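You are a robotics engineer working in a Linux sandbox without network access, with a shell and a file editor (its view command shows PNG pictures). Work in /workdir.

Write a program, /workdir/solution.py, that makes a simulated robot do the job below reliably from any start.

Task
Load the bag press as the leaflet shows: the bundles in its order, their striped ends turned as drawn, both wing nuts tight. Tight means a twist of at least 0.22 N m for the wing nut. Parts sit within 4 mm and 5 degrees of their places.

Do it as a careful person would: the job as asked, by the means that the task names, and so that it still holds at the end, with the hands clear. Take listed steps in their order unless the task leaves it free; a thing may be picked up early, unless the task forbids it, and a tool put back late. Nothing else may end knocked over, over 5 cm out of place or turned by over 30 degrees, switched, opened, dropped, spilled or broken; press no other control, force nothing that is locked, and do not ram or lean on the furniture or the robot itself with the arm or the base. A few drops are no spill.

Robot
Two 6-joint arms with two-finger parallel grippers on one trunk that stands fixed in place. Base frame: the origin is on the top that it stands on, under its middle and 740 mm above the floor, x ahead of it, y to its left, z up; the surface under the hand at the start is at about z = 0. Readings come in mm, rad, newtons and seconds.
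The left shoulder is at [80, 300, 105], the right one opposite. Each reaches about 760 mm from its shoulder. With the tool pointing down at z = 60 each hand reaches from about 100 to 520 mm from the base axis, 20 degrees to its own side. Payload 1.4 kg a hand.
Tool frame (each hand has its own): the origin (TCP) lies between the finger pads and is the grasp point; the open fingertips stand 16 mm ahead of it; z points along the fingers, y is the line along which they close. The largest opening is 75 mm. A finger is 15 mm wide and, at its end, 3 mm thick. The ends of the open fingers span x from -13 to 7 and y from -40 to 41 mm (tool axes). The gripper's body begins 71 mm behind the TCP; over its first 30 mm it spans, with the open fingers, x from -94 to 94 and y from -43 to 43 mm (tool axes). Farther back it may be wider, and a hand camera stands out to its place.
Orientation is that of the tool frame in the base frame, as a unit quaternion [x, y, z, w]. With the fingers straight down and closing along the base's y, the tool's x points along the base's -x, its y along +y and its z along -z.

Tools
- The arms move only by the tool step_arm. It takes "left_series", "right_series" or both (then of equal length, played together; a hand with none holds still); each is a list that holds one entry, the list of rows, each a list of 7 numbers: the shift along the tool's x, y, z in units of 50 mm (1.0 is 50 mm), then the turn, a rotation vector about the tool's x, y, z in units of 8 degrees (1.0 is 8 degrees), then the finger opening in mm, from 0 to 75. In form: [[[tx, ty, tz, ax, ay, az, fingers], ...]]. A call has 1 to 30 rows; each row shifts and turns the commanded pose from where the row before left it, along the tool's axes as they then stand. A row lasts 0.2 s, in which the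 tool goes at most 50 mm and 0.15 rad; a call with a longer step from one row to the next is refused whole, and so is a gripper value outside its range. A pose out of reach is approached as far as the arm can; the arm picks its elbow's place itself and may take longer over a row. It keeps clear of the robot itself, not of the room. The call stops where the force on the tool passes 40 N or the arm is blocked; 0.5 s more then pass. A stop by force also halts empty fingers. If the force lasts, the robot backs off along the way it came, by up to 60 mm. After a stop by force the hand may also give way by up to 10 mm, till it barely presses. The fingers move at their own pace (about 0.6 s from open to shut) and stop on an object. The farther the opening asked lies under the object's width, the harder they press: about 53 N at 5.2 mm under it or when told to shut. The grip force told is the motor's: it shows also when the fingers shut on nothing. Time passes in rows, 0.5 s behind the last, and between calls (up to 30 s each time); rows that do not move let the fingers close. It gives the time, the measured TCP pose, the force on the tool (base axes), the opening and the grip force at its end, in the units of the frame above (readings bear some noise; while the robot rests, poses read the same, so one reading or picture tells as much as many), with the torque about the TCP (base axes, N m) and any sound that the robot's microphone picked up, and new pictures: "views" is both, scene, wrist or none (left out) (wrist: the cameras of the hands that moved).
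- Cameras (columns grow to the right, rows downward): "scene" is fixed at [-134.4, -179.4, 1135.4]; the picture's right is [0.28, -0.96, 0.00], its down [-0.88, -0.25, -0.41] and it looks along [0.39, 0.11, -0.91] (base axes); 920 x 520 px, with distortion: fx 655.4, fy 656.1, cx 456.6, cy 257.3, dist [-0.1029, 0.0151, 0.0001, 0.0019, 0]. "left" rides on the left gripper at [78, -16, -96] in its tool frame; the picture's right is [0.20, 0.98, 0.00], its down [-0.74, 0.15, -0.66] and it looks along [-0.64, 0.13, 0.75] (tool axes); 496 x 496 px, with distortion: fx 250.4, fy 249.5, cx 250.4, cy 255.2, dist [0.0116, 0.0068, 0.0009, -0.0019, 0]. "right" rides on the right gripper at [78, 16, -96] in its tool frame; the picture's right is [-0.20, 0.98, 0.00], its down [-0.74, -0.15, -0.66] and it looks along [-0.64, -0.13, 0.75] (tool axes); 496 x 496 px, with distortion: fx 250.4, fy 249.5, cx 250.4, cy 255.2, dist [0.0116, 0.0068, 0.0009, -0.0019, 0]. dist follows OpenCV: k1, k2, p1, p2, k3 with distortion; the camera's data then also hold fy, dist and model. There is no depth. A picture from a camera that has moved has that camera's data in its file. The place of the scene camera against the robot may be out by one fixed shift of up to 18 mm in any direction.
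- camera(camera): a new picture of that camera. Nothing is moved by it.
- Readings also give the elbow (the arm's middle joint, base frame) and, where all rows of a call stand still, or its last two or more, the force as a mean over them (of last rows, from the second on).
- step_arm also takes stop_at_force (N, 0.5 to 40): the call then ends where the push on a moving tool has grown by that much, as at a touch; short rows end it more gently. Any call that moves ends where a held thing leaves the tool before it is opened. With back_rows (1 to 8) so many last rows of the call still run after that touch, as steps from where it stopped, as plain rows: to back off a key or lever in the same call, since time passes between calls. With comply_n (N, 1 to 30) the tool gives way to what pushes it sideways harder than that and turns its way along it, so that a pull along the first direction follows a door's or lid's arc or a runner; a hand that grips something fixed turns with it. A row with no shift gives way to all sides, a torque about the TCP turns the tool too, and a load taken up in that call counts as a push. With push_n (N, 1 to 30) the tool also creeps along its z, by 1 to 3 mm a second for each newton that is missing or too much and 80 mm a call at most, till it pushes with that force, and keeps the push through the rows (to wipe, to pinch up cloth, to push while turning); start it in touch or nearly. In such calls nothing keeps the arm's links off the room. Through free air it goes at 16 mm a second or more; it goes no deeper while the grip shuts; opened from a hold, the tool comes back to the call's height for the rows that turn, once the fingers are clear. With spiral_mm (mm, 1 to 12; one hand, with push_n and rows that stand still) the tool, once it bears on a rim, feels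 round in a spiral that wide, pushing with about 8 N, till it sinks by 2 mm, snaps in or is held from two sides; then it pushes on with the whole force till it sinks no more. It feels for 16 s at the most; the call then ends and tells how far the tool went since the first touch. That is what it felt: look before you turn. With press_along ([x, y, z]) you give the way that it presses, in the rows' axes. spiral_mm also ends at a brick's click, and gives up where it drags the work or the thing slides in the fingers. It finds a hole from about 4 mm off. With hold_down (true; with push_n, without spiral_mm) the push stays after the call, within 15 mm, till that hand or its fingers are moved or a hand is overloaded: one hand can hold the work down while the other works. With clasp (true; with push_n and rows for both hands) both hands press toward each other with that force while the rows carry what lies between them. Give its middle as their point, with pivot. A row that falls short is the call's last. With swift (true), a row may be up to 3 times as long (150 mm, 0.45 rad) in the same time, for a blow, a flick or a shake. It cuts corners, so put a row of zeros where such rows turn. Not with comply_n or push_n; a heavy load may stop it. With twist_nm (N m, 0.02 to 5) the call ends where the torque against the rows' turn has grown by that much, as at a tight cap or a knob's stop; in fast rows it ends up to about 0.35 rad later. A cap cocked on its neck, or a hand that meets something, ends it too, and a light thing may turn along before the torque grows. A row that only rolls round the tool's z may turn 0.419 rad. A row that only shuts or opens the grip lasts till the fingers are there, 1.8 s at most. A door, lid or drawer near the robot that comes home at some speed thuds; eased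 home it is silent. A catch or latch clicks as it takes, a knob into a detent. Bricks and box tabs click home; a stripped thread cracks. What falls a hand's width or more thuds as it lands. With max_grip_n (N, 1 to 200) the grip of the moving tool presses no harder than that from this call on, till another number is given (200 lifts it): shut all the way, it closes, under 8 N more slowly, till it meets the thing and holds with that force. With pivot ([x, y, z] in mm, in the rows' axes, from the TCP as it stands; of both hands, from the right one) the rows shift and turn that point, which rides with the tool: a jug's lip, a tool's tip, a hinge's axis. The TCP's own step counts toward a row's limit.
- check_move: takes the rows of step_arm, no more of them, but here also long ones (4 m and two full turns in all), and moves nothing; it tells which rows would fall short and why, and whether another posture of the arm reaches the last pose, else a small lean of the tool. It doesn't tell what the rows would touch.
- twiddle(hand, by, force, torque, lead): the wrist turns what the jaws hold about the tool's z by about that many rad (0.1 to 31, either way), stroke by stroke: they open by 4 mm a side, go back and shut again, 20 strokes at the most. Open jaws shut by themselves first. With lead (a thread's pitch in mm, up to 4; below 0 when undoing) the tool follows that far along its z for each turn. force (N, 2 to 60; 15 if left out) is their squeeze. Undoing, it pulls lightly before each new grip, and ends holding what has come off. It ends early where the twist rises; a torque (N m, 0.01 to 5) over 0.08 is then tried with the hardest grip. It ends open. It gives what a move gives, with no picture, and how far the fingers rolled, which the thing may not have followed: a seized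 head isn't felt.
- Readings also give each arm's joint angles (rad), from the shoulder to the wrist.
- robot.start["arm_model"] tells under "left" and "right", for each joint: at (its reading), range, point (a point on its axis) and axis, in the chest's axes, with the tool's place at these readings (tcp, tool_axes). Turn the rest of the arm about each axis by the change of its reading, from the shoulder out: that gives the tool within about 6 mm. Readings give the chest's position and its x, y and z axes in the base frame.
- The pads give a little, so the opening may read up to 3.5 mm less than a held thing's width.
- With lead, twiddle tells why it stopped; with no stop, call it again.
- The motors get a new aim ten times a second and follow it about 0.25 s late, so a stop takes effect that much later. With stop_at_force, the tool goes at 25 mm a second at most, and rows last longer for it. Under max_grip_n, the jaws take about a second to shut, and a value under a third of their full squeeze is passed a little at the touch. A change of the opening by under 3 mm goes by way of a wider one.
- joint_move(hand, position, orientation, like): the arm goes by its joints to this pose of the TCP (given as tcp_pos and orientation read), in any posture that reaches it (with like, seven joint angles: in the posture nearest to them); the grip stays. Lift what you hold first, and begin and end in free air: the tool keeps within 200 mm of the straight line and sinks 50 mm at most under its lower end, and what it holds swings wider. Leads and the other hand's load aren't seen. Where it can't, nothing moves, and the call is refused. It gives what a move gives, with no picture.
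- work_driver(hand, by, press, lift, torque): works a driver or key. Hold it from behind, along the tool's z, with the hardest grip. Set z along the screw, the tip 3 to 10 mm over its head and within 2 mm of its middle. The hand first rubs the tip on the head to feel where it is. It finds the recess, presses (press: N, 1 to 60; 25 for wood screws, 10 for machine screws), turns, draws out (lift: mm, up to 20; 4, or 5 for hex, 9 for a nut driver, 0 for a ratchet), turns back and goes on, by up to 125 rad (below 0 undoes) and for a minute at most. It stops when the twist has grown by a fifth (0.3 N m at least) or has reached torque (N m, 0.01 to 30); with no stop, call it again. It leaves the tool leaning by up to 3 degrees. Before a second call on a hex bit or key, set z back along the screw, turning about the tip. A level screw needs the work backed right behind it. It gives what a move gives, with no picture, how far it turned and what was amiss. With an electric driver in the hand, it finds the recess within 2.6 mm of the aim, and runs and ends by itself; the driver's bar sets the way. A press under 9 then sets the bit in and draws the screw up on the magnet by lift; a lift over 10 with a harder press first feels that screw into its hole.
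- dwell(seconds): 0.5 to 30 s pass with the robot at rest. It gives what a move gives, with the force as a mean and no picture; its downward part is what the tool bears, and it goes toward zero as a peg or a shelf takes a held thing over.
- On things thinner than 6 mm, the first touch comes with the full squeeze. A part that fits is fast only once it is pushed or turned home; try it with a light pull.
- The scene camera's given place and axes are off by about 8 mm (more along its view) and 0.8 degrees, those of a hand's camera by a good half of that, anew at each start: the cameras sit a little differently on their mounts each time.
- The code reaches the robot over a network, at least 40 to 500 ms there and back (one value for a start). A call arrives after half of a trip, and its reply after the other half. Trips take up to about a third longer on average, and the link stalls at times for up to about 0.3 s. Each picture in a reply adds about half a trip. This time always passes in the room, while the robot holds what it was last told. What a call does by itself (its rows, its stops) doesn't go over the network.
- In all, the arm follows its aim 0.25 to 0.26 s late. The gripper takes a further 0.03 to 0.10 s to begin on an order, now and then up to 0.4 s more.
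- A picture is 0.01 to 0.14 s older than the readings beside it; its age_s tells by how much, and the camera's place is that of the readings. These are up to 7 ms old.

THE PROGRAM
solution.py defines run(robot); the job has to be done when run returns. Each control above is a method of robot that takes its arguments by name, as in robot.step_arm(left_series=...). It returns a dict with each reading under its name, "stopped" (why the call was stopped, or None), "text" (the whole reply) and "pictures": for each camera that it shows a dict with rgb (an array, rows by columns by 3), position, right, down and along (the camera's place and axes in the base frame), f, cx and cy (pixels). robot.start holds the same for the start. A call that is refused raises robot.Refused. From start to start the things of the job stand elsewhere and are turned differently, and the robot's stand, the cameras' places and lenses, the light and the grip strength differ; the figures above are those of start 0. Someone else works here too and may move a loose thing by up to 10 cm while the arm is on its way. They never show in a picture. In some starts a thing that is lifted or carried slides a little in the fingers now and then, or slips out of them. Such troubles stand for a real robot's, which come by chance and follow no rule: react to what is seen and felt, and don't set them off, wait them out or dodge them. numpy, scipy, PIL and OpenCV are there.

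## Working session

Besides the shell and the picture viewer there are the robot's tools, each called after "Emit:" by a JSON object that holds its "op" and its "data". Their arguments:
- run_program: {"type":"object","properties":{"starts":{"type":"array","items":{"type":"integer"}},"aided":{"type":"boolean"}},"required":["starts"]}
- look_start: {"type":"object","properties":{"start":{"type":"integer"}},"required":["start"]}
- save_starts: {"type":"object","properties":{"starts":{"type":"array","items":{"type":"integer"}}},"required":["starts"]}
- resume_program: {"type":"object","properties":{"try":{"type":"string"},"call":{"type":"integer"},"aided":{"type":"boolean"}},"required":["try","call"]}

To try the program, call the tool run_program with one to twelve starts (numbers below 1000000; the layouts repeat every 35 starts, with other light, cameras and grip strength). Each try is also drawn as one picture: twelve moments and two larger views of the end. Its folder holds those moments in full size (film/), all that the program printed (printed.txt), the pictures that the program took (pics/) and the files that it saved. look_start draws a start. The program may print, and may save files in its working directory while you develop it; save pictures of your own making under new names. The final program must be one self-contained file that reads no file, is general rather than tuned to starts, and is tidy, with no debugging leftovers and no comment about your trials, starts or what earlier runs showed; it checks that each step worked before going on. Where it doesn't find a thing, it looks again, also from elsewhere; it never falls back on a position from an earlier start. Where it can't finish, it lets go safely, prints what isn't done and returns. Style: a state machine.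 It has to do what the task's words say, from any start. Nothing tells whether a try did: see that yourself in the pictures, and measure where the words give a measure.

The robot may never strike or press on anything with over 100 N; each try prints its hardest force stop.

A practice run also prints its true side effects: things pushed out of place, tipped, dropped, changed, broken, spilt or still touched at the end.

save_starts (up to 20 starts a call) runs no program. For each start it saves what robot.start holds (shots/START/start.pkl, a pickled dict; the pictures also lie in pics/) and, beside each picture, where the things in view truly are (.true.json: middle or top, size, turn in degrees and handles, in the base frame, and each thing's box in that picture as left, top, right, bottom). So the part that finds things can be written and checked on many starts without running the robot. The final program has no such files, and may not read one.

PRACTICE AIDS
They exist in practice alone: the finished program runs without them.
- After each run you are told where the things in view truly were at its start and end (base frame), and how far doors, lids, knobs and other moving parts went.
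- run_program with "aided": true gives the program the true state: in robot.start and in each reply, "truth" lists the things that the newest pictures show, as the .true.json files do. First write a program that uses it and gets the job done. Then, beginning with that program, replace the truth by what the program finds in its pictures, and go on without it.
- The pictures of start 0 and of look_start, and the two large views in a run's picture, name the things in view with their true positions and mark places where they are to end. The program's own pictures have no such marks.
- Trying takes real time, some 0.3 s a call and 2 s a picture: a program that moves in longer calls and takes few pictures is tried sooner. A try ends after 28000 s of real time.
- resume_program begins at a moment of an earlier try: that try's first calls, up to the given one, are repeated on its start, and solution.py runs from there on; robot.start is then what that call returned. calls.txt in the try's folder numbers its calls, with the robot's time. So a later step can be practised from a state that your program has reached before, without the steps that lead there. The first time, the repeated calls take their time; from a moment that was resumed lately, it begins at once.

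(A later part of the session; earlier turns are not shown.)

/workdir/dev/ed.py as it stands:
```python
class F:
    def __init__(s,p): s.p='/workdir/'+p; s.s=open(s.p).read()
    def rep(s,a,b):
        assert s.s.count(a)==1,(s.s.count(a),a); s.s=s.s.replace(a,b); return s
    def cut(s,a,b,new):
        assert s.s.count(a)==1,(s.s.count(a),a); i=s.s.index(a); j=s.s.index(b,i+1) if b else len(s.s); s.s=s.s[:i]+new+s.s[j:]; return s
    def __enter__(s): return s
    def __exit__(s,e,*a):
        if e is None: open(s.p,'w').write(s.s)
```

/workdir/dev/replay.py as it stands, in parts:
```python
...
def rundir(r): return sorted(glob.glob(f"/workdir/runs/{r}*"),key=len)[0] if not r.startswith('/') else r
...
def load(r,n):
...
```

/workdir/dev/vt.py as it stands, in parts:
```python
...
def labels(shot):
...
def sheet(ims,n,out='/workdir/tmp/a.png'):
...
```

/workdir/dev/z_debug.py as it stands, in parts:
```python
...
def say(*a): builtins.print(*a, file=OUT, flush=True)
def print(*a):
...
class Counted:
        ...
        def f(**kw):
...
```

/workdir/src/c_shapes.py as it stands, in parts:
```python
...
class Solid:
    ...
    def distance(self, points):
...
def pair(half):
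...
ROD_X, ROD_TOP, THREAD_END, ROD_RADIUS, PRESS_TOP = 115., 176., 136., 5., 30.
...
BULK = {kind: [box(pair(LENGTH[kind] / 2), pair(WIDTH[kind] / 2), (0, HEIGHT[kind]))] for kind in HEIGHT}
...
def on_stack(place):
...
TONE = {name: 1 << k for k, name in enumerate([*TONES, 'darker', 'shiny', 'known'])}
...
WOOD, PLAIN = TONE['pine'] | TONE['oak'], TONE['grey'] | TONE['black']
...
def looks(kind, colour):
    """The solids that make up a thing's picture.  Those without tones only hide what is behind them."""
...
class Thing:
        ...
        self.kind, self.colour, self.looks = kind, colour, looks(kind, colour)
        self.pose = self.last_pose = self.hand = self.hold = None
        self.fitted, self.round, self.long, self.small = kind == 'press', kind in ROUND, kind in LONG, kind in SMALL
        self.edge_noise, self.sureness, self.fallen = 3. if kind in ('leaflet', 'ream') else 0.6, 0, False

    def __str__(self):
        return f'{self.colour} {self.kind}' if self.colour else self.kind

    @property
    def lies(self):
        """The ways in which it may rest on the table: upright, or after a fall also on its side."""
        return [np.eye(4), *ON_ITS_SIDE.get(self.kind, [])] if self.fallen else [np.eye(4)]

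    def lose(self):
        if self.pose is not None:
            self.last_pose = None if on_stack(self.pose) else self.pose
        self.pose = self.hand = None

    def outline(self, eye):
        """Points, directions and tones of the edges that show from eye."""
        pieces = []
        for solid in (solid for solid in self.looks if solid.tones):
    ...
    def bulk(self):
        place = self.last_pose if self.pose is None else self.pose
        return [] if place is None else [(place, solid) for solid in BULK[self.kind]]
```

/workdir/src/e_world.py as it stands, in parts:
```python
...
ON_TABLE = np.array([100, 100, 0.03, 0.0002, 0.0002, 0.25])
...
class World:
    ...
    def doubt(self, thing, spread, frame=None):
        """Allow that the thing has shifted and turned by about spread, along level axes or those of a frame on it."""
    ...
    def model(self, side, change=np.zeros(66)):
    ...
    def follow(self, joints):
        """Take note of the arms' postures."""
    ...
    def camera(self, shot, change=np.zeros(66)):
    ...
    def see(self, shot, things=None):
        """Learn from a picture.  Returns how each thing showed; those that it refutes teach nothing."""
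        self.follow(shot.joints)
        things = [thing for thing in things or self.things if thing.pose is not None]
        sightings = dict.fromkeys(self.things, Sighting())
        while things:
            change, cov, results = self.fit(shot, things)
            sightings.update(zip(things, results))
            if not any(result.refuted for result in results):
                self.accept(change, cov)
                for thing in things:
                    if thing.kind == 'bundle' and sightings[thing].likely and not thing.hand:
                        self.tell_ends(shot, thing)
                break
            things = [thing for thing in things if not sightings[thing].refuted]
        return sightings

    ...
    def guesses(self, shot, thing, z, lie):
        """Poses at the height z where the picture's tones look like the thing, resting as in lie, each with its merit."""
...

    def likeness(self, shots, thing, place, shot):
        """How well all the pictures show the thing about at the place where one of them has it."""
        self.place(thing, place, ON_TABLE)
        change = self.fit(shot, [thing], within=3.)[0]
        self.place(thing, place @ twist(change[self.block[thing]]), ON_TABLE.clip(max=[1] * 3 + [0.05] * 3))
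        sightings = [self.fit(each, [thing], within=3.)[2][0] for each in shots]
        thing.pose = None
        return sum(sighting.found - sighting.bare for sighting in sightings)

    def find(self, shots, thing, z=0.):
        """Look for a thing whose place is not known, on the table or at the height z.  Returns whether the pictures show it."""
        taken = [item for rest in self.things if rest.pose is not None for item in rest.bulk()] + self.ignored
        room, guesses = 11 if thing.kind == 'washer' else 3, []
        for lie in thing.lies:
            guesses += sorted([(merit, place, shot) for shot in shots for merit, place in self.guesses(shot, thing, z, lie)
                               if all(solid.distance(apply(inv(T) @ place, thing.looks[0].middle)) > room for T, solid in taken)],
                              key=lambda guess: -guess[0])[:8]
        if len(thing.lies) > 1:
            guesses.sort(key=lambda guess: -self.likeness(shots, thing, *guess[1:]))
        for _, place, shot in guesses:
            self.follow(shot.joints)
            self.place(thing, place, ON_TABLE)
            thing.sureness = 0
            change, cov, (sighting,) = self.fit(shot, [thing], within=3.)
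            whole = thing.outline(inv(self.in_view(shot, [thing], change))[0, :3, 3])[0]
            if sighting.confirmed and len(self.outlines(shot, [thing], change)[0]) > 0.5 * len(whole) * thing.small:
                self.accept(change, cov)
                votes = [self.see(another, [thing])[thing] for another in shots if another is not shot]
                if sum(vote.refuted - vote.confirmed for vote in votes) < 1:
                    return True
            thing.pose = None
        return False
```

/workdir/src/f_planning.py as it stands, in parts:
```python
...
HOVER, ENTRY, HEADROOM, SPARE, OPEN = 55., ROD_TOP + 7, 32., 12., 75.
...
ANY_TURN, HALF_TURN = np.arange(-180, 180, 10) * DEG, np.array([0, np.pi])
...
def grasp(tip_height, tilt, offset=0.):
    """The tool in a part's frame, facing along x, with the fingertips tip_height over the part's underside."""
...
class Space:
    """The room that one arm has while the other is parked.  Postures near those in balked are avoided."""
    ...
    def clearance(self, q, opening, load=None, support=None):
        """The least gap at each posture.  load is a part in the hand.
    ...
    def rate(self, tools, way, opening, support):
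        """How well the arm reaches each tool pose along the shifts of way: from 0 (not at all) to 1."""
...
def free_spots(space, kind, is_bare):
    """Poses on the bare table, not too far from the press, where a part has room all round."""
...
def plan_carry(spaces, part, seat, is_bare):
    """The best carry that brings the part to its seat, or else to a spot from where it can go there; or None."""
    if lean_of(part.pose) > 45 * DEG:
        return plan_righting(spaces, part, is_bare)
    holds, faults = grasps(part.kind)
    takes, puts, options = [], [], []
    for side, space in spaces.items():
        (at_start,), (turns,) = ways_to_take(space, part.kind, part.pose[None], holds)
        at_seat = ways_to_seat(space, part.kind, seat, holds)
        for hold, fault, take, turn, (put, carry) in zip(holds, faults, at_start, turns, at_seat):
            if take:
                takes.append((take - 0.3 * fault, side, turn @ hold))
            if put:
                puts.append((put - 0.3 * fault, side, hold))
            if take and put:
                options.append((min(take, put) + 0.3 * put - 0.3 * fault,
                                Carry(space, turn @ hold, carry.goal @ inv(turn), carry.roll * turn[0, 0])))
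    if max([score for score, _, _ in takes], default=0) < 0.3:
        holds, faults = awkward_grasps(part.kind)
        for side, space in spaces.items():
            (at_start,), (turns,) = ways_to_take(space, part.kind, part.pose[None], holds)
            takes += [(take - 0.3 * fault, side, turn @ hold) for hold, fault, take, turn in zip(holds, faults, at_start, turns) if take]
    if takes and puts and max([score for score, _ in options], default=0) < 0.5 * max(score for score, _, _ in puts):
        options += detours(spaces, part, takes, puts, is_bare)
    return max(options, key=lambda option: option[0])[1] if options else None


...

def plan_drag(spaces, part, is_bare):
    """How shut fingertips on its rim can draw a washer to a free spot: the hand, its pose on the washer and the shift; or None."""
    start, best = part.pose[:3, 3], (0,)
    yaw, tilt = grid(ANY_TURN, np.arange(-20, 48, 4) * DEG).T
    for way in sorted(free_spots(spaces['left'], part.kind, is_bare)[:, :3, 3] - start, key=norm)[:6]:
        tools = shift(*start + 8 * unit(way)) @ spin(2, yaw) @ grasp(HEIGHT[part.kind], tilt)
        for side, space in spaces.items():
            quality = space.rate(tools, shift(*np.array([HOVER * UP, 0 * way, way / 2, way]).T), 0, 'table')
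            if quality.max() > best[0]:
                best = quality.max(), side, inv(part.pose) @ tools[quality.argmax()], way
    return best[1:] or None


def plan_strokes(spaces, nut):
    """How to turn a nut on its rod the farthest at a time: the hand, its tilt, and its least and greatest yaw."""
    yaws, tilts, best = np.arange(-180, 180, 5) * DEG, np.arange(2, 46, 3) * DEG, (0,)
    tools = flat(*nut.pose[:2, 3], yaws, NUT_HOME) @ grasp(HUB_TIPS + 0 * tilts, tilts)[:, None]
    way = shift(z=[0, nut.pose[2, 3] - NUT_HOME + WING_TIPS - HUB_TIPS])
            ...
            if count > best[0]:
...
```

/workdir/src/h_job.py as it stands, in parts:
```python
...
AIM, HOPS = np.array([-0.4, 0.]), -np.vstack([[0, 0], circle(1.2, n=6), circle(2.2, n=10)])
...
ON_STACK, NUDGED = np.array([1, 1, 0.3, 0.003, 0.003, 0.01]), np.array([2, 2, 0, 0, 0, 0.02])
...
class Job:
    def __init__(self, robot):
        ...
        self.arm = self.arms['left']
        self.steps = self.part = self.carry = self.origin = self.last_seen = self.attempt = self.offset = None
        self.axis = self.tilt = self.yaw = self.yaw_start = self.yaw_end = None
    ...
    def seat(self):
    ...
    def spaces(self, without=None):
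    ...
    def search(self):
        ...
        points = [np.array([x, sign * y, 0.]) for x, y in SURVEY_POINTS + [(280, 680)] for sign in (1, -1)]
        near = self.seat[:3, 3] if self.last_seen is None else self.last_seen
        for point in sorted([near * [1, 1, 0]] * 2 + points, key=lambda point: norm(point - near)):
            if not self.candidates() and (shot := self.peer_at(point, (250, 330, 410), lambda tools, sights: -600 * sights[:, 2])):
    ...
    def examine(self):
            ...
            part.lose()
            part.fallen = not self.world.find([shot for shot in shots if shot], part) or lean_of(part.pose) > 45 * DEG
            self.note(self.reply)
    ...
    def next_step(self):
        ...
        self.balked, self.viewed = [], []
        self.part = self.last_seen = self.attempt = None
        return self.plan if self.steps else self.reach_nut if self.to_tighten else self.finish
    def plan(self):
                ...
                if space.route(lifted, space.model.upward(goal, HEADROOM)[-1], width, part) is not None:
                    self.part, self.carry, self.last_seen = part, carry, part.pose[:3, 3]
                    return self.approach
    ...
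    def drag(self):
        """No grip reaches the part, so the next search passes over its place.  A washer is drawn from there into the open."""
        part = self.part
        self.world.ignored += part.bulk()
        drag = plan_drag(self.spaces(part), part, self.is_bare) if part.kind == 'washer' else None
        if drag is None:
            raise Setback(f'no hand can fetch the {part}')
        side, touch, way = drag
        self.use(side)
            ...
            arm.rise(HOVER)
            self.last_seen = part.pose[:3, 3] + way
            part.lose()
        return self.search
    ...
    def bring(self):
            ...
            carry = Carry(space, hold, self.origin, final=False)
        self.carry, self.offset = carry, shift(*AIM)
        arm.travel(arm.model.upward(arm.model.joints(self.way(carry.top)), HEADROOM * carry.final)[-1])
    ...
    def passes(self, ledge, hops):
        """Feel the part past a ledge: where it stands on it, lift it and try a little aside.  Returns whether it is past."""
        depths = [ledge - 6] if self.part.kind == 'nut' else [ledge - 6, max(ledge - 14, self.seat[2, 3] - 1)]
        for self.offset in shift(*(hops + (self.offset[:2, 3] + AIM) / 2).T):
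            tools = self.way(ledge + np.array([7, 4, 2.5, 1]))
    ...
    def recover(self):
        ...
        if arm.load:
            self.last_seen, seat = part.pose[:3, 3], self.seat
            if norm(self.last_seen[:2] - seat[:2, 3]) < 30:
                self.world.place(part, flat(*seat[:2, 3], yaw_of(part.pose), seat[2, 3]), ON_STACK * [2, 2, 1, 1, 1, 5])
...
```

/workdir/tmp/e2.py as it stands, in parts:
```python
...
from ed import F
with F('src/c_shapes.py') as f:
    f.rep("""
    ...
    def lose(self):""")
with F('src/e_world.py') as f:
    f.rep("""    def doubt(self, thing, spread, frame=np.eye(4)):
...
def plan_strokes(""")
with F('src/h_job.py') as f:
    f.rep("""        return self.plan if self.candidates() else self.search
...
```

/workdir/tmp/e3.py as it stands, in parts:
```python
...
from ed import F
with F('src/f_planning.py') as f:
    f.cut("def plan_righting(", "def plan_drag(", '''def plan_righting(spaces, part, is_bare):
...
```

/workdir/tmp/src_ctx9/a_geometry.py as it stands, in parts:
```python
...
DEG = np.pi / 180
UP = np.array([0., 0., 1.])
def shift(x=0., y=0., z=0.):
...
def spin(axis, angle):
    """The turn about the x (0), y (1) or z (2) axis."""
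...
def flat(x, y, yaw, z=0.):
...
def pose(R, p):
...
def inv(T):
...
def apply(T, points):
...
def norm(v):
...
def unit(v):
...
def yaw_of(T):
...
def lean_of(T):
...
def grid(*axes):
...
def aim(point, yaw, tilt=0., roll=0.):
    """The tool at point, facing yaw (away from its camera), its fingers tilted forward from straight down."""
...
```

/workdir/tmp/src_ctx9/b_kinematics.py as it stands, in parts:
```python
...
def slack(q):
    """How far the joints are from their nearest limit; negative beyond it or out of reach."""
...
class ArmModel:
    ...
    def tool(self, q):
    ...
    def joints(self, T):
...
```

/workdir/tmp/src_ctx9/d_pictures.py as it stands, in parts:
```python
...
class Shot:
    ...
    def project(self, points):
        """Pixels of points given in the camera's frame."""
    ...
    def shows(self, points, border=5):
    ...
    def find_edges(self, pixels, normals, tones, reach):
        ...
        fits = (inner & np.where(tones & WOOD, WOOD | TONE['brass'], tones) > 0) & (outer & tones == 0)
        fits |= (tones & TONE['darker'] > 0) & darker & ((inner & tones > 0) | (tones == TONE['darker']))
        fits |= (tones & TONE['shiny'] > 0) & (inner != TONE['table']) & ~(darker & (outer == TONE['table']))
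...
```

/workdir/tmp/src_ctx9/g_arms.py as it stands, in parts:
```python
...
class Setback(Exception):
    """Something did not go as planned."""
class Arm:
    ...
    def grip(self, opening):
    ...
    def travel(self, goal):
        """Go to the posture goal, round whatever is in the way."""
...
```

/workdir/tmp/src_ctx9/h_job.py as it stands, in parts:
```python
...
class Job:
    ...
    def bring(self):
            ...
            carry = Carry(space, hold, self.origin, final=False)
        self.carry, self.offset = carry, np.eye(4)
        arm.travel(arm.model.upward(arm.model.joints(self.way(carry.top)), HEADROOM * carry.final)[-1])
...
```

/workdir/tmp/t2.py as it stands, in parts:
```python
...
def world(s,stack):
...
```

```bash
cd /workdir && python - <<'E'
import sys; sys.path.insert(0,'dev')
from ed import F
with F('src/h_job.py') as f:
    f.rep("self.carry, self.offset = carry, shift(*AIM)", "self.carry, self.offset = carry, np.eye(4)")
    f.rep("for self.offset in shift(*(hops + (self.offset[:2, 3] + AIM) / 2).T):", "for self.offset in shift(*hops.T):")
    f.rep("""        part = self.part
        for ledge, reach in ((ROD_TOP, 1.), (THREAD_END, 0.7)):
            if ledge > self.seat[2, 3] and not self.passes(ledge, HOPS * reach * (1.6 if part.long else 1)):
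                self.visits['bring'] += 2
                raise Setback(f'the {part} does not go onto the rods')
""", """        part, middle = self.part, AIM
        for ledge, reach in ((ROD_TOP, 1.), (THREAD_END, 0.7)):
            if ledge > self.seat[2, 3] and not self.passes(ledge, middle + HOPS * reach * (1.6 if part.long else 1)):
                self.visits['bring'] += 2
                raise Setback(f'the {part} does not go onto the rods')
            middle = (AIM + (part.pose - self.seat)[:2, 3]) / 2
""")
E
cat > dev/inject2.py <<'E'
_bring = Job.bring; DROPS = [0]; KINDS = ['nut'] * 6; RNG = np.random.default_rng(3)
_ns = Job.next_step
def _n(s):
    if not DROPS[0]: s.steps = [x for x in s.steps if x.name == KINDS[0]][:1]
    return _ns(s)
_n.__name__ = 'next_step'; Job.next_step = _n
def _b(s):
    p, a = s.part, s.arm
    if lean_of(s.origin) < 0.5:
        DROPS[0] += 1
        if DROPS[0] > len(KINDS): return None
        sp = Space(s.world, a.side); sign = 1 if a.side == 'left' else -1
        for k in range(200):
            T = aim([RNG.uniform(230, 400), sign * RNG.uniform(280, 400), RNG.uniform(90, 160)], RNG.uniform(-2, 2), RNG.uniform(-.8, 1.2), RNG.uniform(-.7, .7)); q = a.model.joints(T)
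            if slack(q) > 0.1 and sp.clearance(q[None], 70.)[0] > 20 and lean_of(T @ inv(p.hold)) > 0.9: break
        a.travel(q); say('INJECT', lean_of(p.pose) / DEG, a.tool[:3, 3]); a.grip(70); a.grip(0)
        for o in s.world.parts:
            if o.kind == p.kind and o is not p: o.fitted = True
        s.visits.clear(); raise Setback('injected')
    return _bring(s)
_b.__name__ = 'bring'; Job.bring = _b
E
bash dev/mk.sh resume runs/038_start3/s0453.pkl dev/inject2.py
```

```text
2103 solution.py
```

Emit:
{"op": "resume_program", "data": {"try": "038_start3", "call": 453, "aided": true}}

```text
start 3: the program ran to its end; ended at 1530 s after 337 calls; force stops 0; side effects: none; picture: runs/044_start3/film.png
truly, at the start (base frame, mm): orange bundle middle [415.0, 293.0, 10.0], turned -27.0 degrees; press board middle [311.0, -174.0, 5.0], turned 1.0 degrees; purple bundle middle [223.0, 242.0, 10.0], turned -121.0 degrees; press board middle [407.0, -280.0, 5.0], turned -174.0 degrees; pink bundle middle [413.0, 481.0, 10.0], turned -132.0 degrees; top beam middle [493.0, -422.0, 9.0], turned -11.0 degrees; spacer sleeve middle [387.0, 79.0, 15.0], turned 32.0 degrees; spacer sleeve middle [245.0, 11.0, 15.0], turned -144.0 degrees; thick washer middle [138.0, 46.0, 4.0], turned -40.0 degrees; thick washer middle [208.0, -79.0, 4.0], turned -26.0 degrees; wing nut middle [424.0, 135.0, 13.0], turned 33.0 degrees; wing nut middle [446.0, 53.0, 13.0], turned 31.0 degrees; blotting paper ream middle [650.0, 490.0, 15.0], turned -88.0 degrees; leaflet middle [606.0, -9.0, 133.0], turned -91.0 degrees
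truly, at the end (base frame, mm): orange bundle middle [329.0, 50.0, 40.0], turned -90.0 degrees; press board middle [331.0, 51.0, 54.0], turned 90.0 degrees; purple bundle middle [330.0, 50.0, 69.0], turned 90.0 degrees; press board middle [330.0, 49.0, 83.0], turned -90.0 degrees; pink bundle middle [329.0, 50.0, 98.0], turned -90.0 degrees; top beam middle [329.0, 51.0, 117.0], turned 90.0 degrees; spacer sleeve middle [387.0, 79.0, 15.0], turned 32.0 degrees; spacer sleeve middle [245.0, 11.0, 15.0], turned -144.0 degrees; thick washer middle [138.0, 46.0, 4.0], turned -40.0 degrees; thick washer middle [208.0, -79.0, 4.0], turned -26.0 degrees; wing nut middle [268.0, 193.0, 10.0], turned -128.0 degrees; wing nut middle [446.0, 53.0, 13.0], turned 31.0 degrees
Setback in bring: injected
Setback in drag: no hand can fetch the nut
Setback in drag: no hand can fetch the nut
Setback in drag: no hand can fetch the nut
Setback in drag: no hand can fetch the nut
Setback in drag: no hand can fetch the nut
Setback in drag: no hand can fetch the nut
Setback in drag: no hand can fetch the nut
Setback in drag: no hand can fetch the nut
Not done: fit the left nut, tighten the nuts
t 1529.8 cpu 162
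```

```bash
cd /workdir; grep -E "^(APPROACH|EXAMINE|INJECT|PRINT|NEXT|DRAG|   find|   carry|Trace)" runs/044_start3/out.txt | sed -E 's/ rel \[[^]]*\]//; s/ t [0-9.]+ cpu [0-9]+//' | cut -c1-150 | head -90
```

```text
NEXT_STEP 454 
APPROACH 454 nut [422. 130.   0.]
   carry left False [ -1.8   0.7 -18.9   0.8   3.9 -21.9] [460. 210.   0.] roll 0
   find sleeve 1 None
APPROACH 468 nut [422.  129.7   0. ] true [424.0, 135.0, 13.0] 33.0 0 0.0
   carry left False [ -1.8   0.7 -18.9   0.8   3.9 -21.9] [460. 210.   0.] roll 0
INJECT 53.58264104362829 [280.9 371.2 140.3]
PRINT Setback in bring: injected
   find nut 1 [275.9 181.9]
   find sleeve 1 None
EXAMINE 489 nut [275.9 181.9  10.5] true [268.0, 193.0, 10.0] -128.0 91 -8.0
   find nut 3 [276.9 181.8]
DRAG 498 nut [276.9 181.8  10.5] true [268.0, 193.0, 10.0] -128.0 91 -8.0
PRINT Setback in drag: no hand can fetch the nut
   find nut 1 None
   find sleeve 1 None
   find nut 1 None
   find sleeve 1 None
   find nut 1 None
   find sleeve 1 None
   find nut 1 None
   find sleeve 1 None
   find nut 1 None
   find sleeve 1 None
   find nut 1 None
   find sleeve 1 None
   find nut 1 None
   find sleeve 1 None
   find nut 1 None
   find sleeve 1 None
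   find nut 1 None
   find sleeve 1 None
   find nut 1 None
   find sleeve 1 None
   find nut 1 None
   find sleeve 1 None
   find nut 1 None
   find sleeve 1 None
   find nut 1 None
   find sleeve 1 None
   find nut 1 None
   find sleeve 1 None
   find nut 1 None
   find sleeve 1 None
   find nut 1 None
   find sleeve 1 None
   find nut 1 None
   find sleeve 1 None
   find nut 1 None
   find sleeve 1 None
   find nut 1 None
   find sleeve 1 None
   find nut 1 [276.5 181.6]
   find sleeve 1 None
EXAMINE 548 nut [276.5 181.6  10.5] true [268.0, 193.0, 10.0] -128.0 91 -8.0
   find nut 3 [276.9 182.2]
DRAG 555 nut [276.9 182.2  10.5] true [268.0, 193.0, 10.0] -128.0 91 -8.0
PRINT Setback in drag: no hand can fetch the nut
   find nut 1 None
   find sleeve 1 None
   find nut 1 None
   find sleeve 1 None
   find nut 1 None
   find sleeve 1 None
   find nut 1 None
   find sleeve 1 None
   find nut 1 None
   find sleeve 1 None
   find nut 1 None
   find sleeve 1 None
   find nut 1 None
   find sleeve 1 None
   find nut 1 None
   find sleeve 1 None
   find nut 1 None
   find sleeve 1 None
   find nut 1 None
   find sleeve 1 None
   find nut 1 None
   find sleeve 1 None
   find nut 1 [270.9 189.8]
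   find sleeve 1 None
EXAMINE 587 nut [270.9 189.8  10.5] true [268.0, 193.0, 10.0] -128.0 91 -8.0
   find nut 3 [277.3 182. ]
DRAG 595 nut [277.3 182.   10.5] true [268.0, 193.0, 10.0] -128.0 91 -8.0
PRINT Setback in drag: no hand can fetch the nut
   find nut 1 None
   find sleeve 1 None
   find nut 1 None
   find sleeve 1 None
```

```bash
cd /workdir && python - <<'E'
import sys; sys.path.insert(0,'dev')
from ed import F
with F('src/f_planning.py') as f:
    f.cut("def plan_drag(", "def plan_strokes(", '''def plan_drag(spaces, part, is_bare):
    """How shut fingertips on its top can draw a part to a free spot: the hand, its pose on the part and the shift; or None."""
    body, best = apply(part.pose, part.looks[0].corners), (0,)
    middle, (yaw, tilt) = body.mean(0) * [1, 1, 0], grid(ANY_TURN, np.arange(-20, 48, 4) * DEG).T
    for way in sorted(free_spots(spaces['left'], 'washer', is_bare)[:, :3, 3] - middle, key=norm)[:6]:
        tools = shift(*middle + 8 * (part.kind == 'washer') * unit(way)) @ spin(2, yaw) @ grasp(body[:, 2].max(), tilt)
        for side, space in spaces.items():
            merit = space.rate(tools, shift(*np.array([HOVER * UP, 0 * way, way / 2, way]).T), 0, 'table') * (1 - 0.5 * abs(tilt))
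            if merit.max() > best[0]:
                best = merit.max(), side, inv(part.pose) @ tools[merit.argmax()], way
    return best[1:] or None


''')
with F('src/h_job.py') as f:
    f.rep("A washer is drawn from there into the open.", "What lies flat is drawn from there into the open.")
    f.rep("if part.kind == 'washer' else None", "if part.kind == 'washer' or part.on_its_side else None")
    f.rep("or lean_of(part.pose) > 45 * DEG", "or part.on_its_side")
with F('src/f_planning.py') as f:
    f.rep("if lean_of(part.pose) > 45 * DEG:", "if part.on_its_side:")
with F('src/c_shapes.py') as f:
    f.rep("""    @property
    def lies(self):""", """    @property
    def on_its_side(self):
        return lean_of(self.pose) > 45 * DEG

    @property
    def lies(self):""")
E
python dev/lg.py 044_start3 454 470 | head -40; python - <<'E'
import sys; sys.path.insert(0,'/workdir/dev')
from replay import *
import glob
fs=sorted(glob.glob('/workdir/runs/044_start3/v04[56]*.jpg'))[:6]; print(fs)
sheet([cv2.imread(f) for f in fs],3)
E
```

```text
NEXT_STEP 454 
PLAN 454 
APPROACH 454 nut [422. 130. 0.] rel [-85.4 94.1 -0.1 -0. 0. 122.6] 
 carry left False [-1.8 0.7 -18.9 0.8 3.9 -21.9] [460. 210. 0.] roll 0 
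 . 455 r 2 at [160.6 -520.6 272.4] lag [0.8 -2.9 -1.7] F [-0.3 -2.7 2.] Mz 0.06 w 65.6 
 . 456 l 4 at [170.6 519.3 274.6] lag [-0. -0.7 -2.2] F [0.1 -0.4 -1.4] Mz 0.04 w 33.0 
 . 457 l 2 at [424.9 134.3 75.2] lag [1.8 2.8 1.3] F [-5.8 1.8 -1.3] Mz -0.02 w 33.0 
 see 458 left 9 pre?(222,0.23,0.00) nut(204,0.95,0.00) sle?(177,0.19,0.00) [0. 0.1 0. -0. 0. -0.4] 
DESCEND 459 nut [422. 130.1 0.] rel [-85.4 94. -0.1 -0. 0. 122.3] true [424.0, 135.0, 13.0] 33.0 0 0.0 
 . 460 l 3 at [424.8 133.9 50.3] lag [1.8 2.2 2.8] F [0.1 -0.5 1.4] Mz -0.01 w 33.0 
 see 461 left 6 pre?(226,0.23,0.00) nut(231,0.95,0.00) sle?(213,0.13,0.07) [-0.1 -0.2 -0. -0. 0. -0.1] 
 . 462 l 2 at [423.4 132.5 46.5] lag [2.2 3.3 1.9] F [1.1 -0.8 0.5] Mz 0.0 w 33.0 
 . 463 l 2 at [424.1 131.4 46.8] lag [3.2 3.2 1.3] F [-4.3 1.5 -0.3] Mz 0.01 w 33.0 
 . 464 l 5 at [422.5 130.4 34.3] lag [2.4 2.2 2.6] F [0.2 0.4 1.6] Mz -0.02 w 33.0 
 . 465 l 4 at [422.7 131.5 22.6] lag [2.6 2.6 2.8] F [-0.8 -0.7 1.5] Mz -0.01 w 33.0 
 . 466 l 2 at [422.3 131.6 19.7] lag [2.1 2.8 3.2] F [0.3 -0.3 2.1] Mz 0.02 w 33.0 
 see 467 left 4 pre?(227,0.25,0.00) nut(273,0.88,0.00) sle!(272,0.14,0.21) [-0. -0.2 0. 0. 0. 0.2] 
 find sleeve 1 None 
 . 468 l 4 at [423.3 130.3 73.4] lag [1.2 -1.3 -1.6] F [0.7 -0.4 -3.4] Mz 0.01 w 33.0 
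PLAN 468 nut [422. 129.7 0.] rel [-85. 94.1 -0.1 -0. 0. 122.4] true [424.0, 135.0, 13.0] 33.0 0 0.0 
APPROACH 468 nut [422. 129.7 0.] rel [-85. 94.1 -0.1 -0. 0. 122.4] true [424.0, 135.0, 13.0] 33.0 0 0.0 
 carry left False [-1.8 0.7 -18.9 0.8 3.9 -21.9] [460. 210. 0.] roll 0 
 . 469 l 2 at [424.5 130.6 74.] lag [1.3 -0.6 0.1] F [-2.6 0.5 -0.2] Mz 0.01 w 33.0 
 see 470 left 8 pre?(246,0.21,0.00) nut(203,0.94,0.00) [0.1 0.1 0. -0. 0. -0.1] 
['/workdir/runs/044_start3/v0458.jpg', '/workdir/runs/044_start3/v0461.jpg', '/workdir/runs/044_start3/v0467.jpg']
```

View /workdir/tmp/a.png

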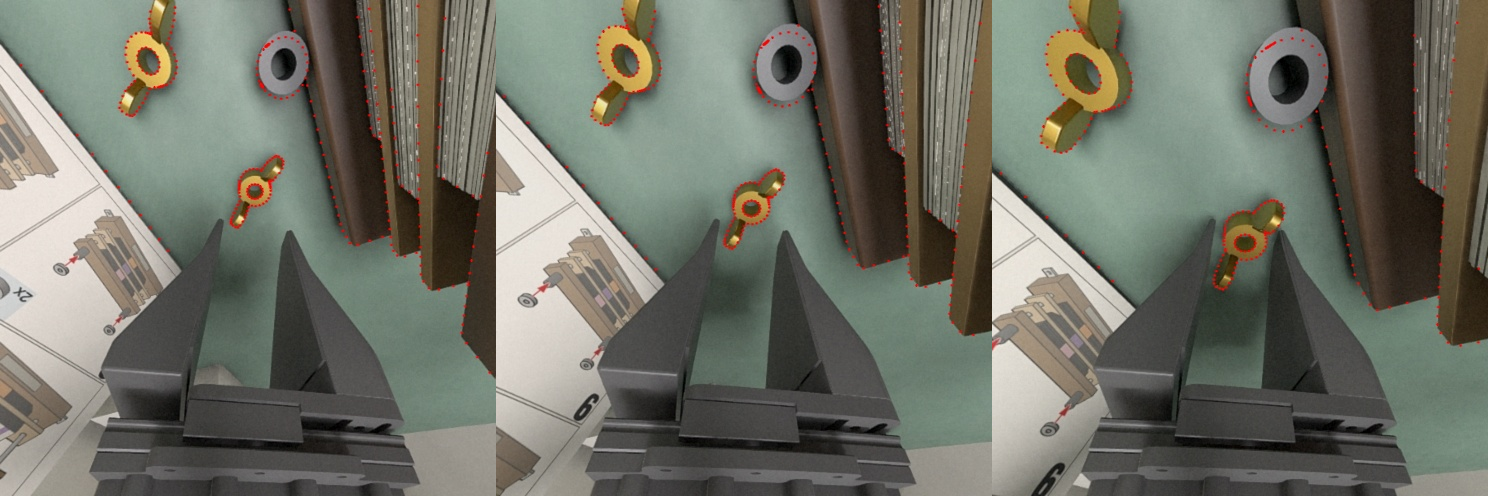

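```bash
cd /workdir && python - <<'E'
import sys; sys.path.insert(0,'dev')
from ed import F
with F('src/d_pictures.py') as f:
    f.rep("""        fits |= (tones & TONE['darker'] > 0)""", """        fits |= (tones & TONE['black'] > 0) & (inner == TONE['grey']) & (outer & PLAIN == 0)
        fits |= (tones & TONE['darker'] > 0)""")
with F('src/e_world.py') as f:
    f.cut("        taken = [item for rest in self.things", "            self.follow(shot.joints)\n            self.place(thing, place, ON_TABLE)", """        guesses = []
        for lie in thing.lies:
            guesses += sorted([(merit, place, shot) for shot in shots for merit, place in self.guesses(shot, thing, z, lie)
                               if self.is_vacant(thing, place)], key=lambda guess: -guess[0])[:8]
        if thing.last_pose is not None and self.is_vacant(thing, thing.last_pose):
            guesses += [(0, flat(*thing.last_pose[:2, 3], yaw_of(thing.last_pose)), shot) for shot in shots]
        if len(thing.lies) > 1:
            guesses.sort(key=lambda guess: -self.likeness(shots, thing, *guess[1:]))
        for _, place, shot in guesses:
""")
    f.rep("""    def likeness(self""", """    def is_vacant(self, thing, place):
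        \"\"\"Whether the thing could lie at place: nothing else does, and the place is not one to be ignored.\"\"\"
        taken = [item for rest in self.things if rest.pose is not None for item in rest.bulk()] + self.ignored
        return all(solid.distance(apply(inv(T) @ place, thing.looks[0].middle)) > (11 if thing.kind == 'washer' else 3) for T, solid in taken)

    def likeness(self""")
E
cat > dev/x18.py <<'E'
from replay import *
for n in (458,461,467):
    w,sh=load('044_start3',n); t=min((t for t in w.parts if t.kind=='sleeve' and t.pose is not None),key=lambda t:-t.pose[0,3]); last=t.pose
    w.doubt(t,.1*NUDGED); s=w.see(sh)[t]; print(n,round(s.length),round(s.found,2),round(s.bare,2),t.pose[:3,3]-last[:3,3])
r=rundir('044_start3'); ok=[]
for f in sorted(glob.glob(r+'/w0[45]*.pkl')):
    n=int(f[-8:-4])
    if n<470 or n>550: continue
    w,sh=load('044_start3',n); t=next(t for t in w.parts if t.kind=='sleeve' and t.pose is None); t.last_pose=last; w.follow(sh.joints)
    a=w.find([sh],t); ok.append((n,a and tuple(t.pose[:2,3].round())))
print([o for o in ok if o[1]],len(ok))
E
cd dev && OMP_NUM_THREADS=1 python x18.py
```

```text
458 180 0.28 0.0 [ 0.09 -0.16  0.  ]
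461 214 0.24 0.03 [ 0.22 -0.13 -0.  ]
467 276 0.43 0.0 [-0.57 -1.48  0.  ]
[(521, (np.float64(384.0), np.float64(75.0)))] 29
```

```bash
cd /workdir/dev && cat > x19.py <<'E'
from replay import *
ims=[]
last=None
for n in (458,467,494,496,498,505,507,509,521):
    try: w,sh=load('044_start3',n)
    except Exception as e: continue
    if last is None: last=max((t for t in w.parts if t.kind=='sleeve' and t.pose is not None),key=lambda t:t.pose[0,3]).pose
    p=apply(inv(w.camera(sh))@last,[0,0,15.]); u=sh.project(p).astype(int)
    if not sh.shows(p): continue
    def crop(im): return cv2.resize(cv2.copyMakeBorder(im,70,70,70,70,0)[u[1]:u[1]+140,u[0]:u[0]+140],None,fx=2,fy=2,interpolation=cv2.INTER_NEAREST)
    ims+=[crop(np.uint8(sh.rgb[...,::-1].clip(0,255))),crop(labels(sh))]; print(n,u,sh.rgb[u[1]-3:u[1]+3,u[0]+15:u[0]+22].mean((0,1)))
sheet(ims,4)
E
OMP_NUM_THREADS=1 python x19.py
```

```text
458 [278  62] [60.16 59.96 60.69]
467 [288  77] [3.76 4.97 3.76]
494 [39 35] [142.46 140.81 130.26]
498 [230 262] [96.89 92.44 82.84]
521 [264  12] [12.2  10.26  8.42]
```

View /workdir/tmp/a.png

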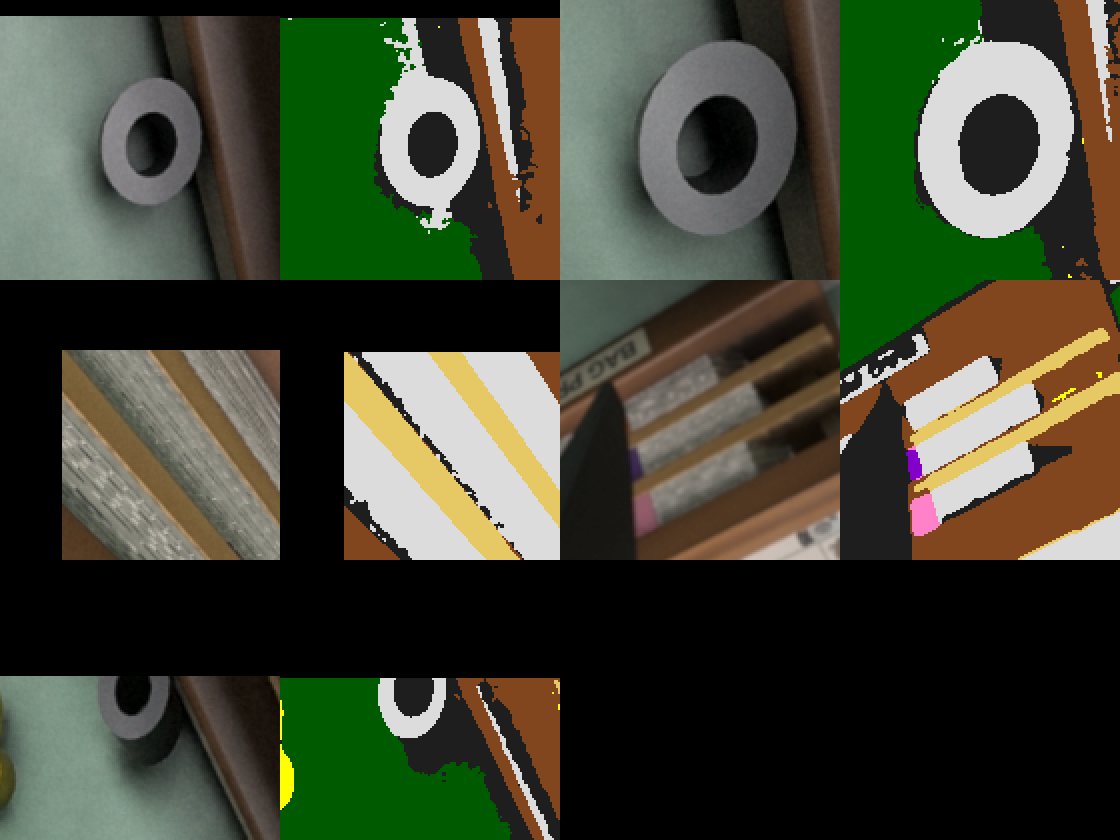

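```bash
cd /workdir && python - <<'E'
import sys; sys.path.insert(0,'dev')
from ed import F
with F('src/c_shapes.py') as f:
    f.rep("            self.last_pose = None if on_stack(self.pose) else self.pose\n", "            self.last_pose = self.pose\n")
    f.rep("""        place = self.last_pose if self.pose is None else self.pose
        return [] if place is None else [(place, solid) for solid in BULK[self.kind]]""",
"""        place = self.last_pose if self.pose is None else self.pose
        return [] if place is None or self.pose is None and on_stack(place) else [(place, solid) for solid in BULK[self.kind]]""")
with F('src/e_world.py') as f:
    f.rep("""        if thing.last_pose is not None and self.is_vacant(thing, thing.last_pose):
            guesses += [(0, flat(*thing.last_pose[:2, 3], yaw_of(thing.last_pose)), shot) for shot in shots]
""", """        if thing.last_pose is not None and self.is_vacant(thing, place := flat(*thing.last_pose[:2, 3], yaw_of(thing.last_pose), z)):
            guesses += [(0, place, shot) for shot in shots]
""")
with F('src/h_job.py') as f:
    f.rep("self.origin = self.last_seen = self.attempt", "self.origin = self.attempt")
    f.rep("""        near = self.seat[:3, 3] if self.last_seen is None else self.last_seen
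""", """        points += [*apply(self.world.press.pose, grid(pair(80), [65], [0]))]
        near = next((part.last_pose for part in (self.part, *self.world.parts)
                     if str(part) == self.steps[0].name and part.pose is None and part.last_pose is not None), self.seat)[:3, 3]
""")
    f.rep("self.part = self.last_seen = self.attempt = None", "self.part = self.attempt = None")
    f.rep("self.part, self.carry, self.last_seen = part, carry, part.pose[:3, 3]", "self.part, self.carry = part, carry")
    f.rep("            self.last_seen = part.pose[:3, 3] + way\n", "            part.pose = shift(*way) @ part.pose\n")
    f.rep("""            self.last_seen, seat = part.pose[:3, 3], self.seat
            if norm(self.last_seen[:2] - seat[:2, 3]) < 30:""", """            seat = self.seat
            if norm(part.pose[:2, 3] - seat[:2, 3]) < 30:""")
E
grep -n last_seen src/*.py dev/z_debug.py dev/fake.py; sed -i 's/^RNG_DUMMY//' dev/inject2.py; sed -i "s/^_bring = Job.bring; DROPS/PATIENCE['search'] = 4\n_bring = Job.bring; DROPS/" dev/inject2.py; bash dev/mk.sh resume runs/038_start3/s0453.pkl dev/inject2.py
```

```text
2116 solution.py
```

Emit:
{"op": "resume_program", "data": {"try": "038_start3", "call": 453, "aided": true}}

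```text
start 3: the program ran to its end; ended at 1445 s after 407 calls; force stops 0; side effects: none; picture: runs/045_start3/film.png
truly, at the start (base frame, mm): orange bundle middle [415.0, 293.0, 10.0], turned -27.0 degrees; press board middle [311.0, -174.0, 5.0], turned 1.0 degrees; purple bundle middle [223.0, 242.0, 10.0], turned -121.0 degrees; press board middle [407.0, -280.0, 5.0], turned -174.0 degrees; pink bundle middle [413.0, 481.0, 10.0], turned -132.0 degrees; top beam middle [493.0, -422.0, 9.0], turned -11.0 degrees; spacer sleeve middle [387.0, 79.0, 15.0], turned 32.0 degrees; spacer sleeve middle [245.0, 11.0, 15.0], turned -144.0 degrees; thick washer middle [138.0, 46.0, 4.0], turned -40.0 degrees; thick washer middle [208.0, -79.0, 4.0], turned -26.0 degrees; wing nut middle [424.0, 135.0, 13.0], turned 33.0 degrees; wing nut middle [446.0, 53.0, 13.0], turned 31.0 degrees; blotting paper ream middle [650.0, 490.0, 15.0], turned -88.0 degrees; leaflet middle [606.0, -9.0, 133.0], turned -91.0 degrees
truly, at the end (base frame, mm): orange bundle middle [329.0, 50.0, 40.0], turned -90.0 degrees; press board middle [331.0, 51.0, 54.0], turned 90.0 degrees; purple bundle middle [330.0, 50.0, 69.0], turned 90.0 degrees; press board middle [330.0, 49.0, 83.0], turned -90.0 degrees; pink bundle middle [329.0, 50.0, 98.0], turned -90.0 degrees; top beam middle [329.0, 51.0, 117.0], turned 90.0 degrees; spacer sleeve middle [387.0, 79.0, 15.0], turned 32.0 degrees; spacer sleeve middle [245.0, 11.0, 15.0], turned -144.0 degrees; thick washer middle [138.0, 46.0, 4.0], turned -40.0 degrees; thick washer middle [208.0, -79.0, 4.0], turned -26.0 degrees; wing nut middle [382.0, -423.0, 13.0], turned 126.0 degrees; wing nut middle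 [446.0, 53.0, 13.0], turned 31.0 degrees
Setback in bring: injected
Setback in bring: injected
Setback in bring: injected
Setback in bring: injected
Setback in take: the fingers missed the part
Setback in bring: injected
Setback in bring: injected
Not done: fit the left nut, tighten the nuts
t 1444.9 cpu 138
```

```bash
cd /workdir; grep -E "^(APPROACH|EXAMINE|INJECT|PRINT|NEXT|DRAG|   find|   carry|Trace)" runs/045_start3/out.txt | sed -E 's/ rel \[[^]]*\]//; s/ t [0-9.]+ cpu [0-9]+//' | cut -c1-130 | uniq -c | cut -c6- | head -90
```

```text
 1 NEXT_STEP 454 
 1 APPROACH 454 nut [422. 130.   0.]
 1    carry left False [ -1.8   0.7 -18.9   0.8   3.9 -21.9] [460. 210.   0.] roll 0
 1 INJECT 54.08442870517538 [280.8 371.9 140.7]
 1 PRINT Setback in bring: injected
 1    find nut 1 [230.5 205.8]
 1 EXAMINE 478 nut [230.5 205.8  10.5] true [223.0, 199.0, 10.0] -43.0 90 -8.0
 1    find nut 3 [230.9 206.1]
 1 APPROACH 487 nut [230.9 206.1  10.5] true [223.0, 199.0, 10.0] -43.0 90 -8.0
 1    carry right False [ -2.    7.6 -25.   27.3  35.5 -71. ] [ 317.3 -295.1    3.6] roll 0
 1 EXAMINE 514 nut [ 315.3 -294.3    3.5] true [323.0, -290.0, 13.0] -176.0 0 0.0
 1    find nut 3 [ 316.1 -296.1]
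 1 APPROACH 523 nut [ 316.1 -296.1   -0. ] true [323.0, -290.0, 13.0] -176.0 0 0.0
 1    carry right True [  -8.1   -1.7  -18.9  -62.9   -6.6 -155.7] [328.4 160.9 172.1] roll 0
 1 INJECT 53.36036479063402 [ 312.9 -321.6  107.3]
 1 PRINT Setback in bring: injected
 1    find nut 1 [ 296.2 -407.8]
 1 EXAMINE 547 nut [ 296.2 -407.8   10.5] true [317.0, -395.0, 10.0] 124.0 90 -8.0
 1    find nut 3 [ 297.9 -408.3]
 1 APPROACH 554 nut [ 297.9 -408.3   10.5] true [317.0, -395.0, 10.0] 124.0 90 -8.0
 1    carry right False [ -2.3   8.8 -22.2  59.3 -45.5  91.3] [ 308.3 -394.9    3.6] roll 0
 1 EXAMINE 576 nut [ 305.9 -395.9    3.1] true [315.0, -389.0, 13.0] 149.0 0 0.0
 1    find nut 3 [ 306.9 -396.3]
 1 APPROACH 583 nut [ 306.9 -396.3   -0. ] true [315.0, -389.0, 13.0] 149.0 0 0.0
 1    carry right True [  -8.1   -1.7  -18.9  -62.9   -6.6 -155.7] [328.5 161.  172.1] roll 0
 1 INJECT 55.71966717534122 [ 260.6 -341.5  116.9]
 1 PRINT Setback in bring: injected
 1    find nut 1 [ 259.6 -456.1]
 1 EXAMINE 605 nut [ 259.6 -456.1   -0. ] true [274.0, -454.0, 10.0] 44.0 90 -8.0
 1    find nut 3 [ 255.9 -451.8]
 1 APPROACH 612 nut [ 255.9 -451.8   10.5] true [274.0, -454.0, 10.0] 44.0 90 -8.0
 1    carry right False [  2.3   8.7 -20.5  47.8 -62.2  63.4] [ 236.9 -466.     5.2] roll 0
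 1 EXAMINE 634 nut [ 233.8 -466.5    4.5] true [244.0, -460.0, 13.0] 112.0 0 0.0
 1    find nut 3 [ 235.3 -466.1]
 1 APPROACH 641 nut [ 235.3 -466.1    0. ] true [244.0, -460.0, 13.0] 112.0 0 0.0
 1    carry right True [  -8.1   -1.7  -18.9  -62.9   -6.6 -155.7] [328.4 161.3 172.1] roll 0
 1 INJECT 51.27200701819097 [ 376.9 -358.6  136. ]
 1 PRINT Setback in bring: injected
 1    find nut 1 [ 266.  -206.1]
 1 EXAMINE 663 nut [ 266.  -206.1   16.6] true [264.0, -194.0, 10.0] -120.0 90 -8.0
 1    find nut 3 [ 268.7 -204.5]
 1 APPROACH 672 nut [ 268.7 -204.5   10.5] true [264.0, -194.0, 10.0] -120.0 90 -8.0
 1    carry left False [  2.3   8.5 -23.6  45.2  34.7 -96.9] [217.7 225.1   3.6] roll 0
 1 PRINT Setback in take: the fingers missed the part
 1    find nut 1 [ 286.3 -216.6]
 1 EXAMINE 694 nut [ 286.3 -216.6   10.5] true [306.0, -215.0, 10.0] -105.0 90 -8.0
 1    find nut 3 [ 287.  -215.7]
 1 APPROACH 703 nut [ 287.  -215.7   10.5] true [306.0, -215.0, 10.0] -105.0 90 -8.0
 1    carry right False [  2.4   8.8 -21.4  45.2 -58.9  64.6] [ 312.3 -293.3    3.6] roll 0
 1 EXAMINE 727 nut [ 308.9 -294.2    2.7] true [315.0, -289.0, 13.0] -45.0 0 0.0
 1    find nut 3 [ 309.3 -293.6]
 1 APPROACH 736 nut [ 309.3 -293.6   -0. ] true [315.0, -289.0, 13.0] -45.0 0 0.0
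 1    carry right True [  8.1   1.7 -18.9   4.6 -43.6  11.3] [328.6 161.5 172.1] roll -0
 1 INJECT 65.4838617494057 [ 304.6 -346.8  109.3]
 1 PRINT Setback in bring: injected
 1    find nut 1 [ 295.9 -377.7]
 1 EXAMINE 762 nut [ 295.9 -377.7   -0. ] true [303.0, -372.0, 13.0] 96.0 0 0.0
 1    find nut 3 [ 295.4 -377.8]
 1 APPROACH 769 nut [ 295.4 -377.8    0. ] true [303.0, -372.0, 13.0] 96.0 0 0.0
 1    carry right True [  8.1   1.7 -18.9   4.6 -43.6  11.3] [328.6 161.5 172.1] roll -0
 1 INJECT 73.13876977392279 [ 315.2 -320.2  117.9]
 1 PRINT Setback in bring: injected
 5    find nut 1 None
 1    find nut 1 [ 393.3 -433.7]
 1 EXAMINE 803 nut [ 393.3 -433.7   -0. ] true [382.0, -423.0, 13.0] 126.0 180 0.0
 1    find nut 3 None
 7    find nut 1 None
 1    find nut 1 [ 380.5 -444. ]
 1 EXAMINE 828 nut [ 380.5 -444.    16.6] true [382.0, -423.0, 13.0] 126.0 180 0.0
 1    find nut 3 None
 1    find nut 1 None
 1    find nut 1 [ 359.8 -446.1]
 1 EXAMINE 840 nut [ 359.8 -446.1   16.6] true [382.0, -423.0, 13.0] 126.0 180 0.0
 1    find nut 3 None
 1    find nut 1 None
 1    find nut 1 [ 386.7 -419.5]
 1 EXAMINE 852 nut [ 386.7 -419.5   10.5] true [382.0, -423.0, 13.0] 126.0 180 0.0
 1    find nut 3 None
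 1 PRINT Not done: fit the left nut, tighten the nuts
```

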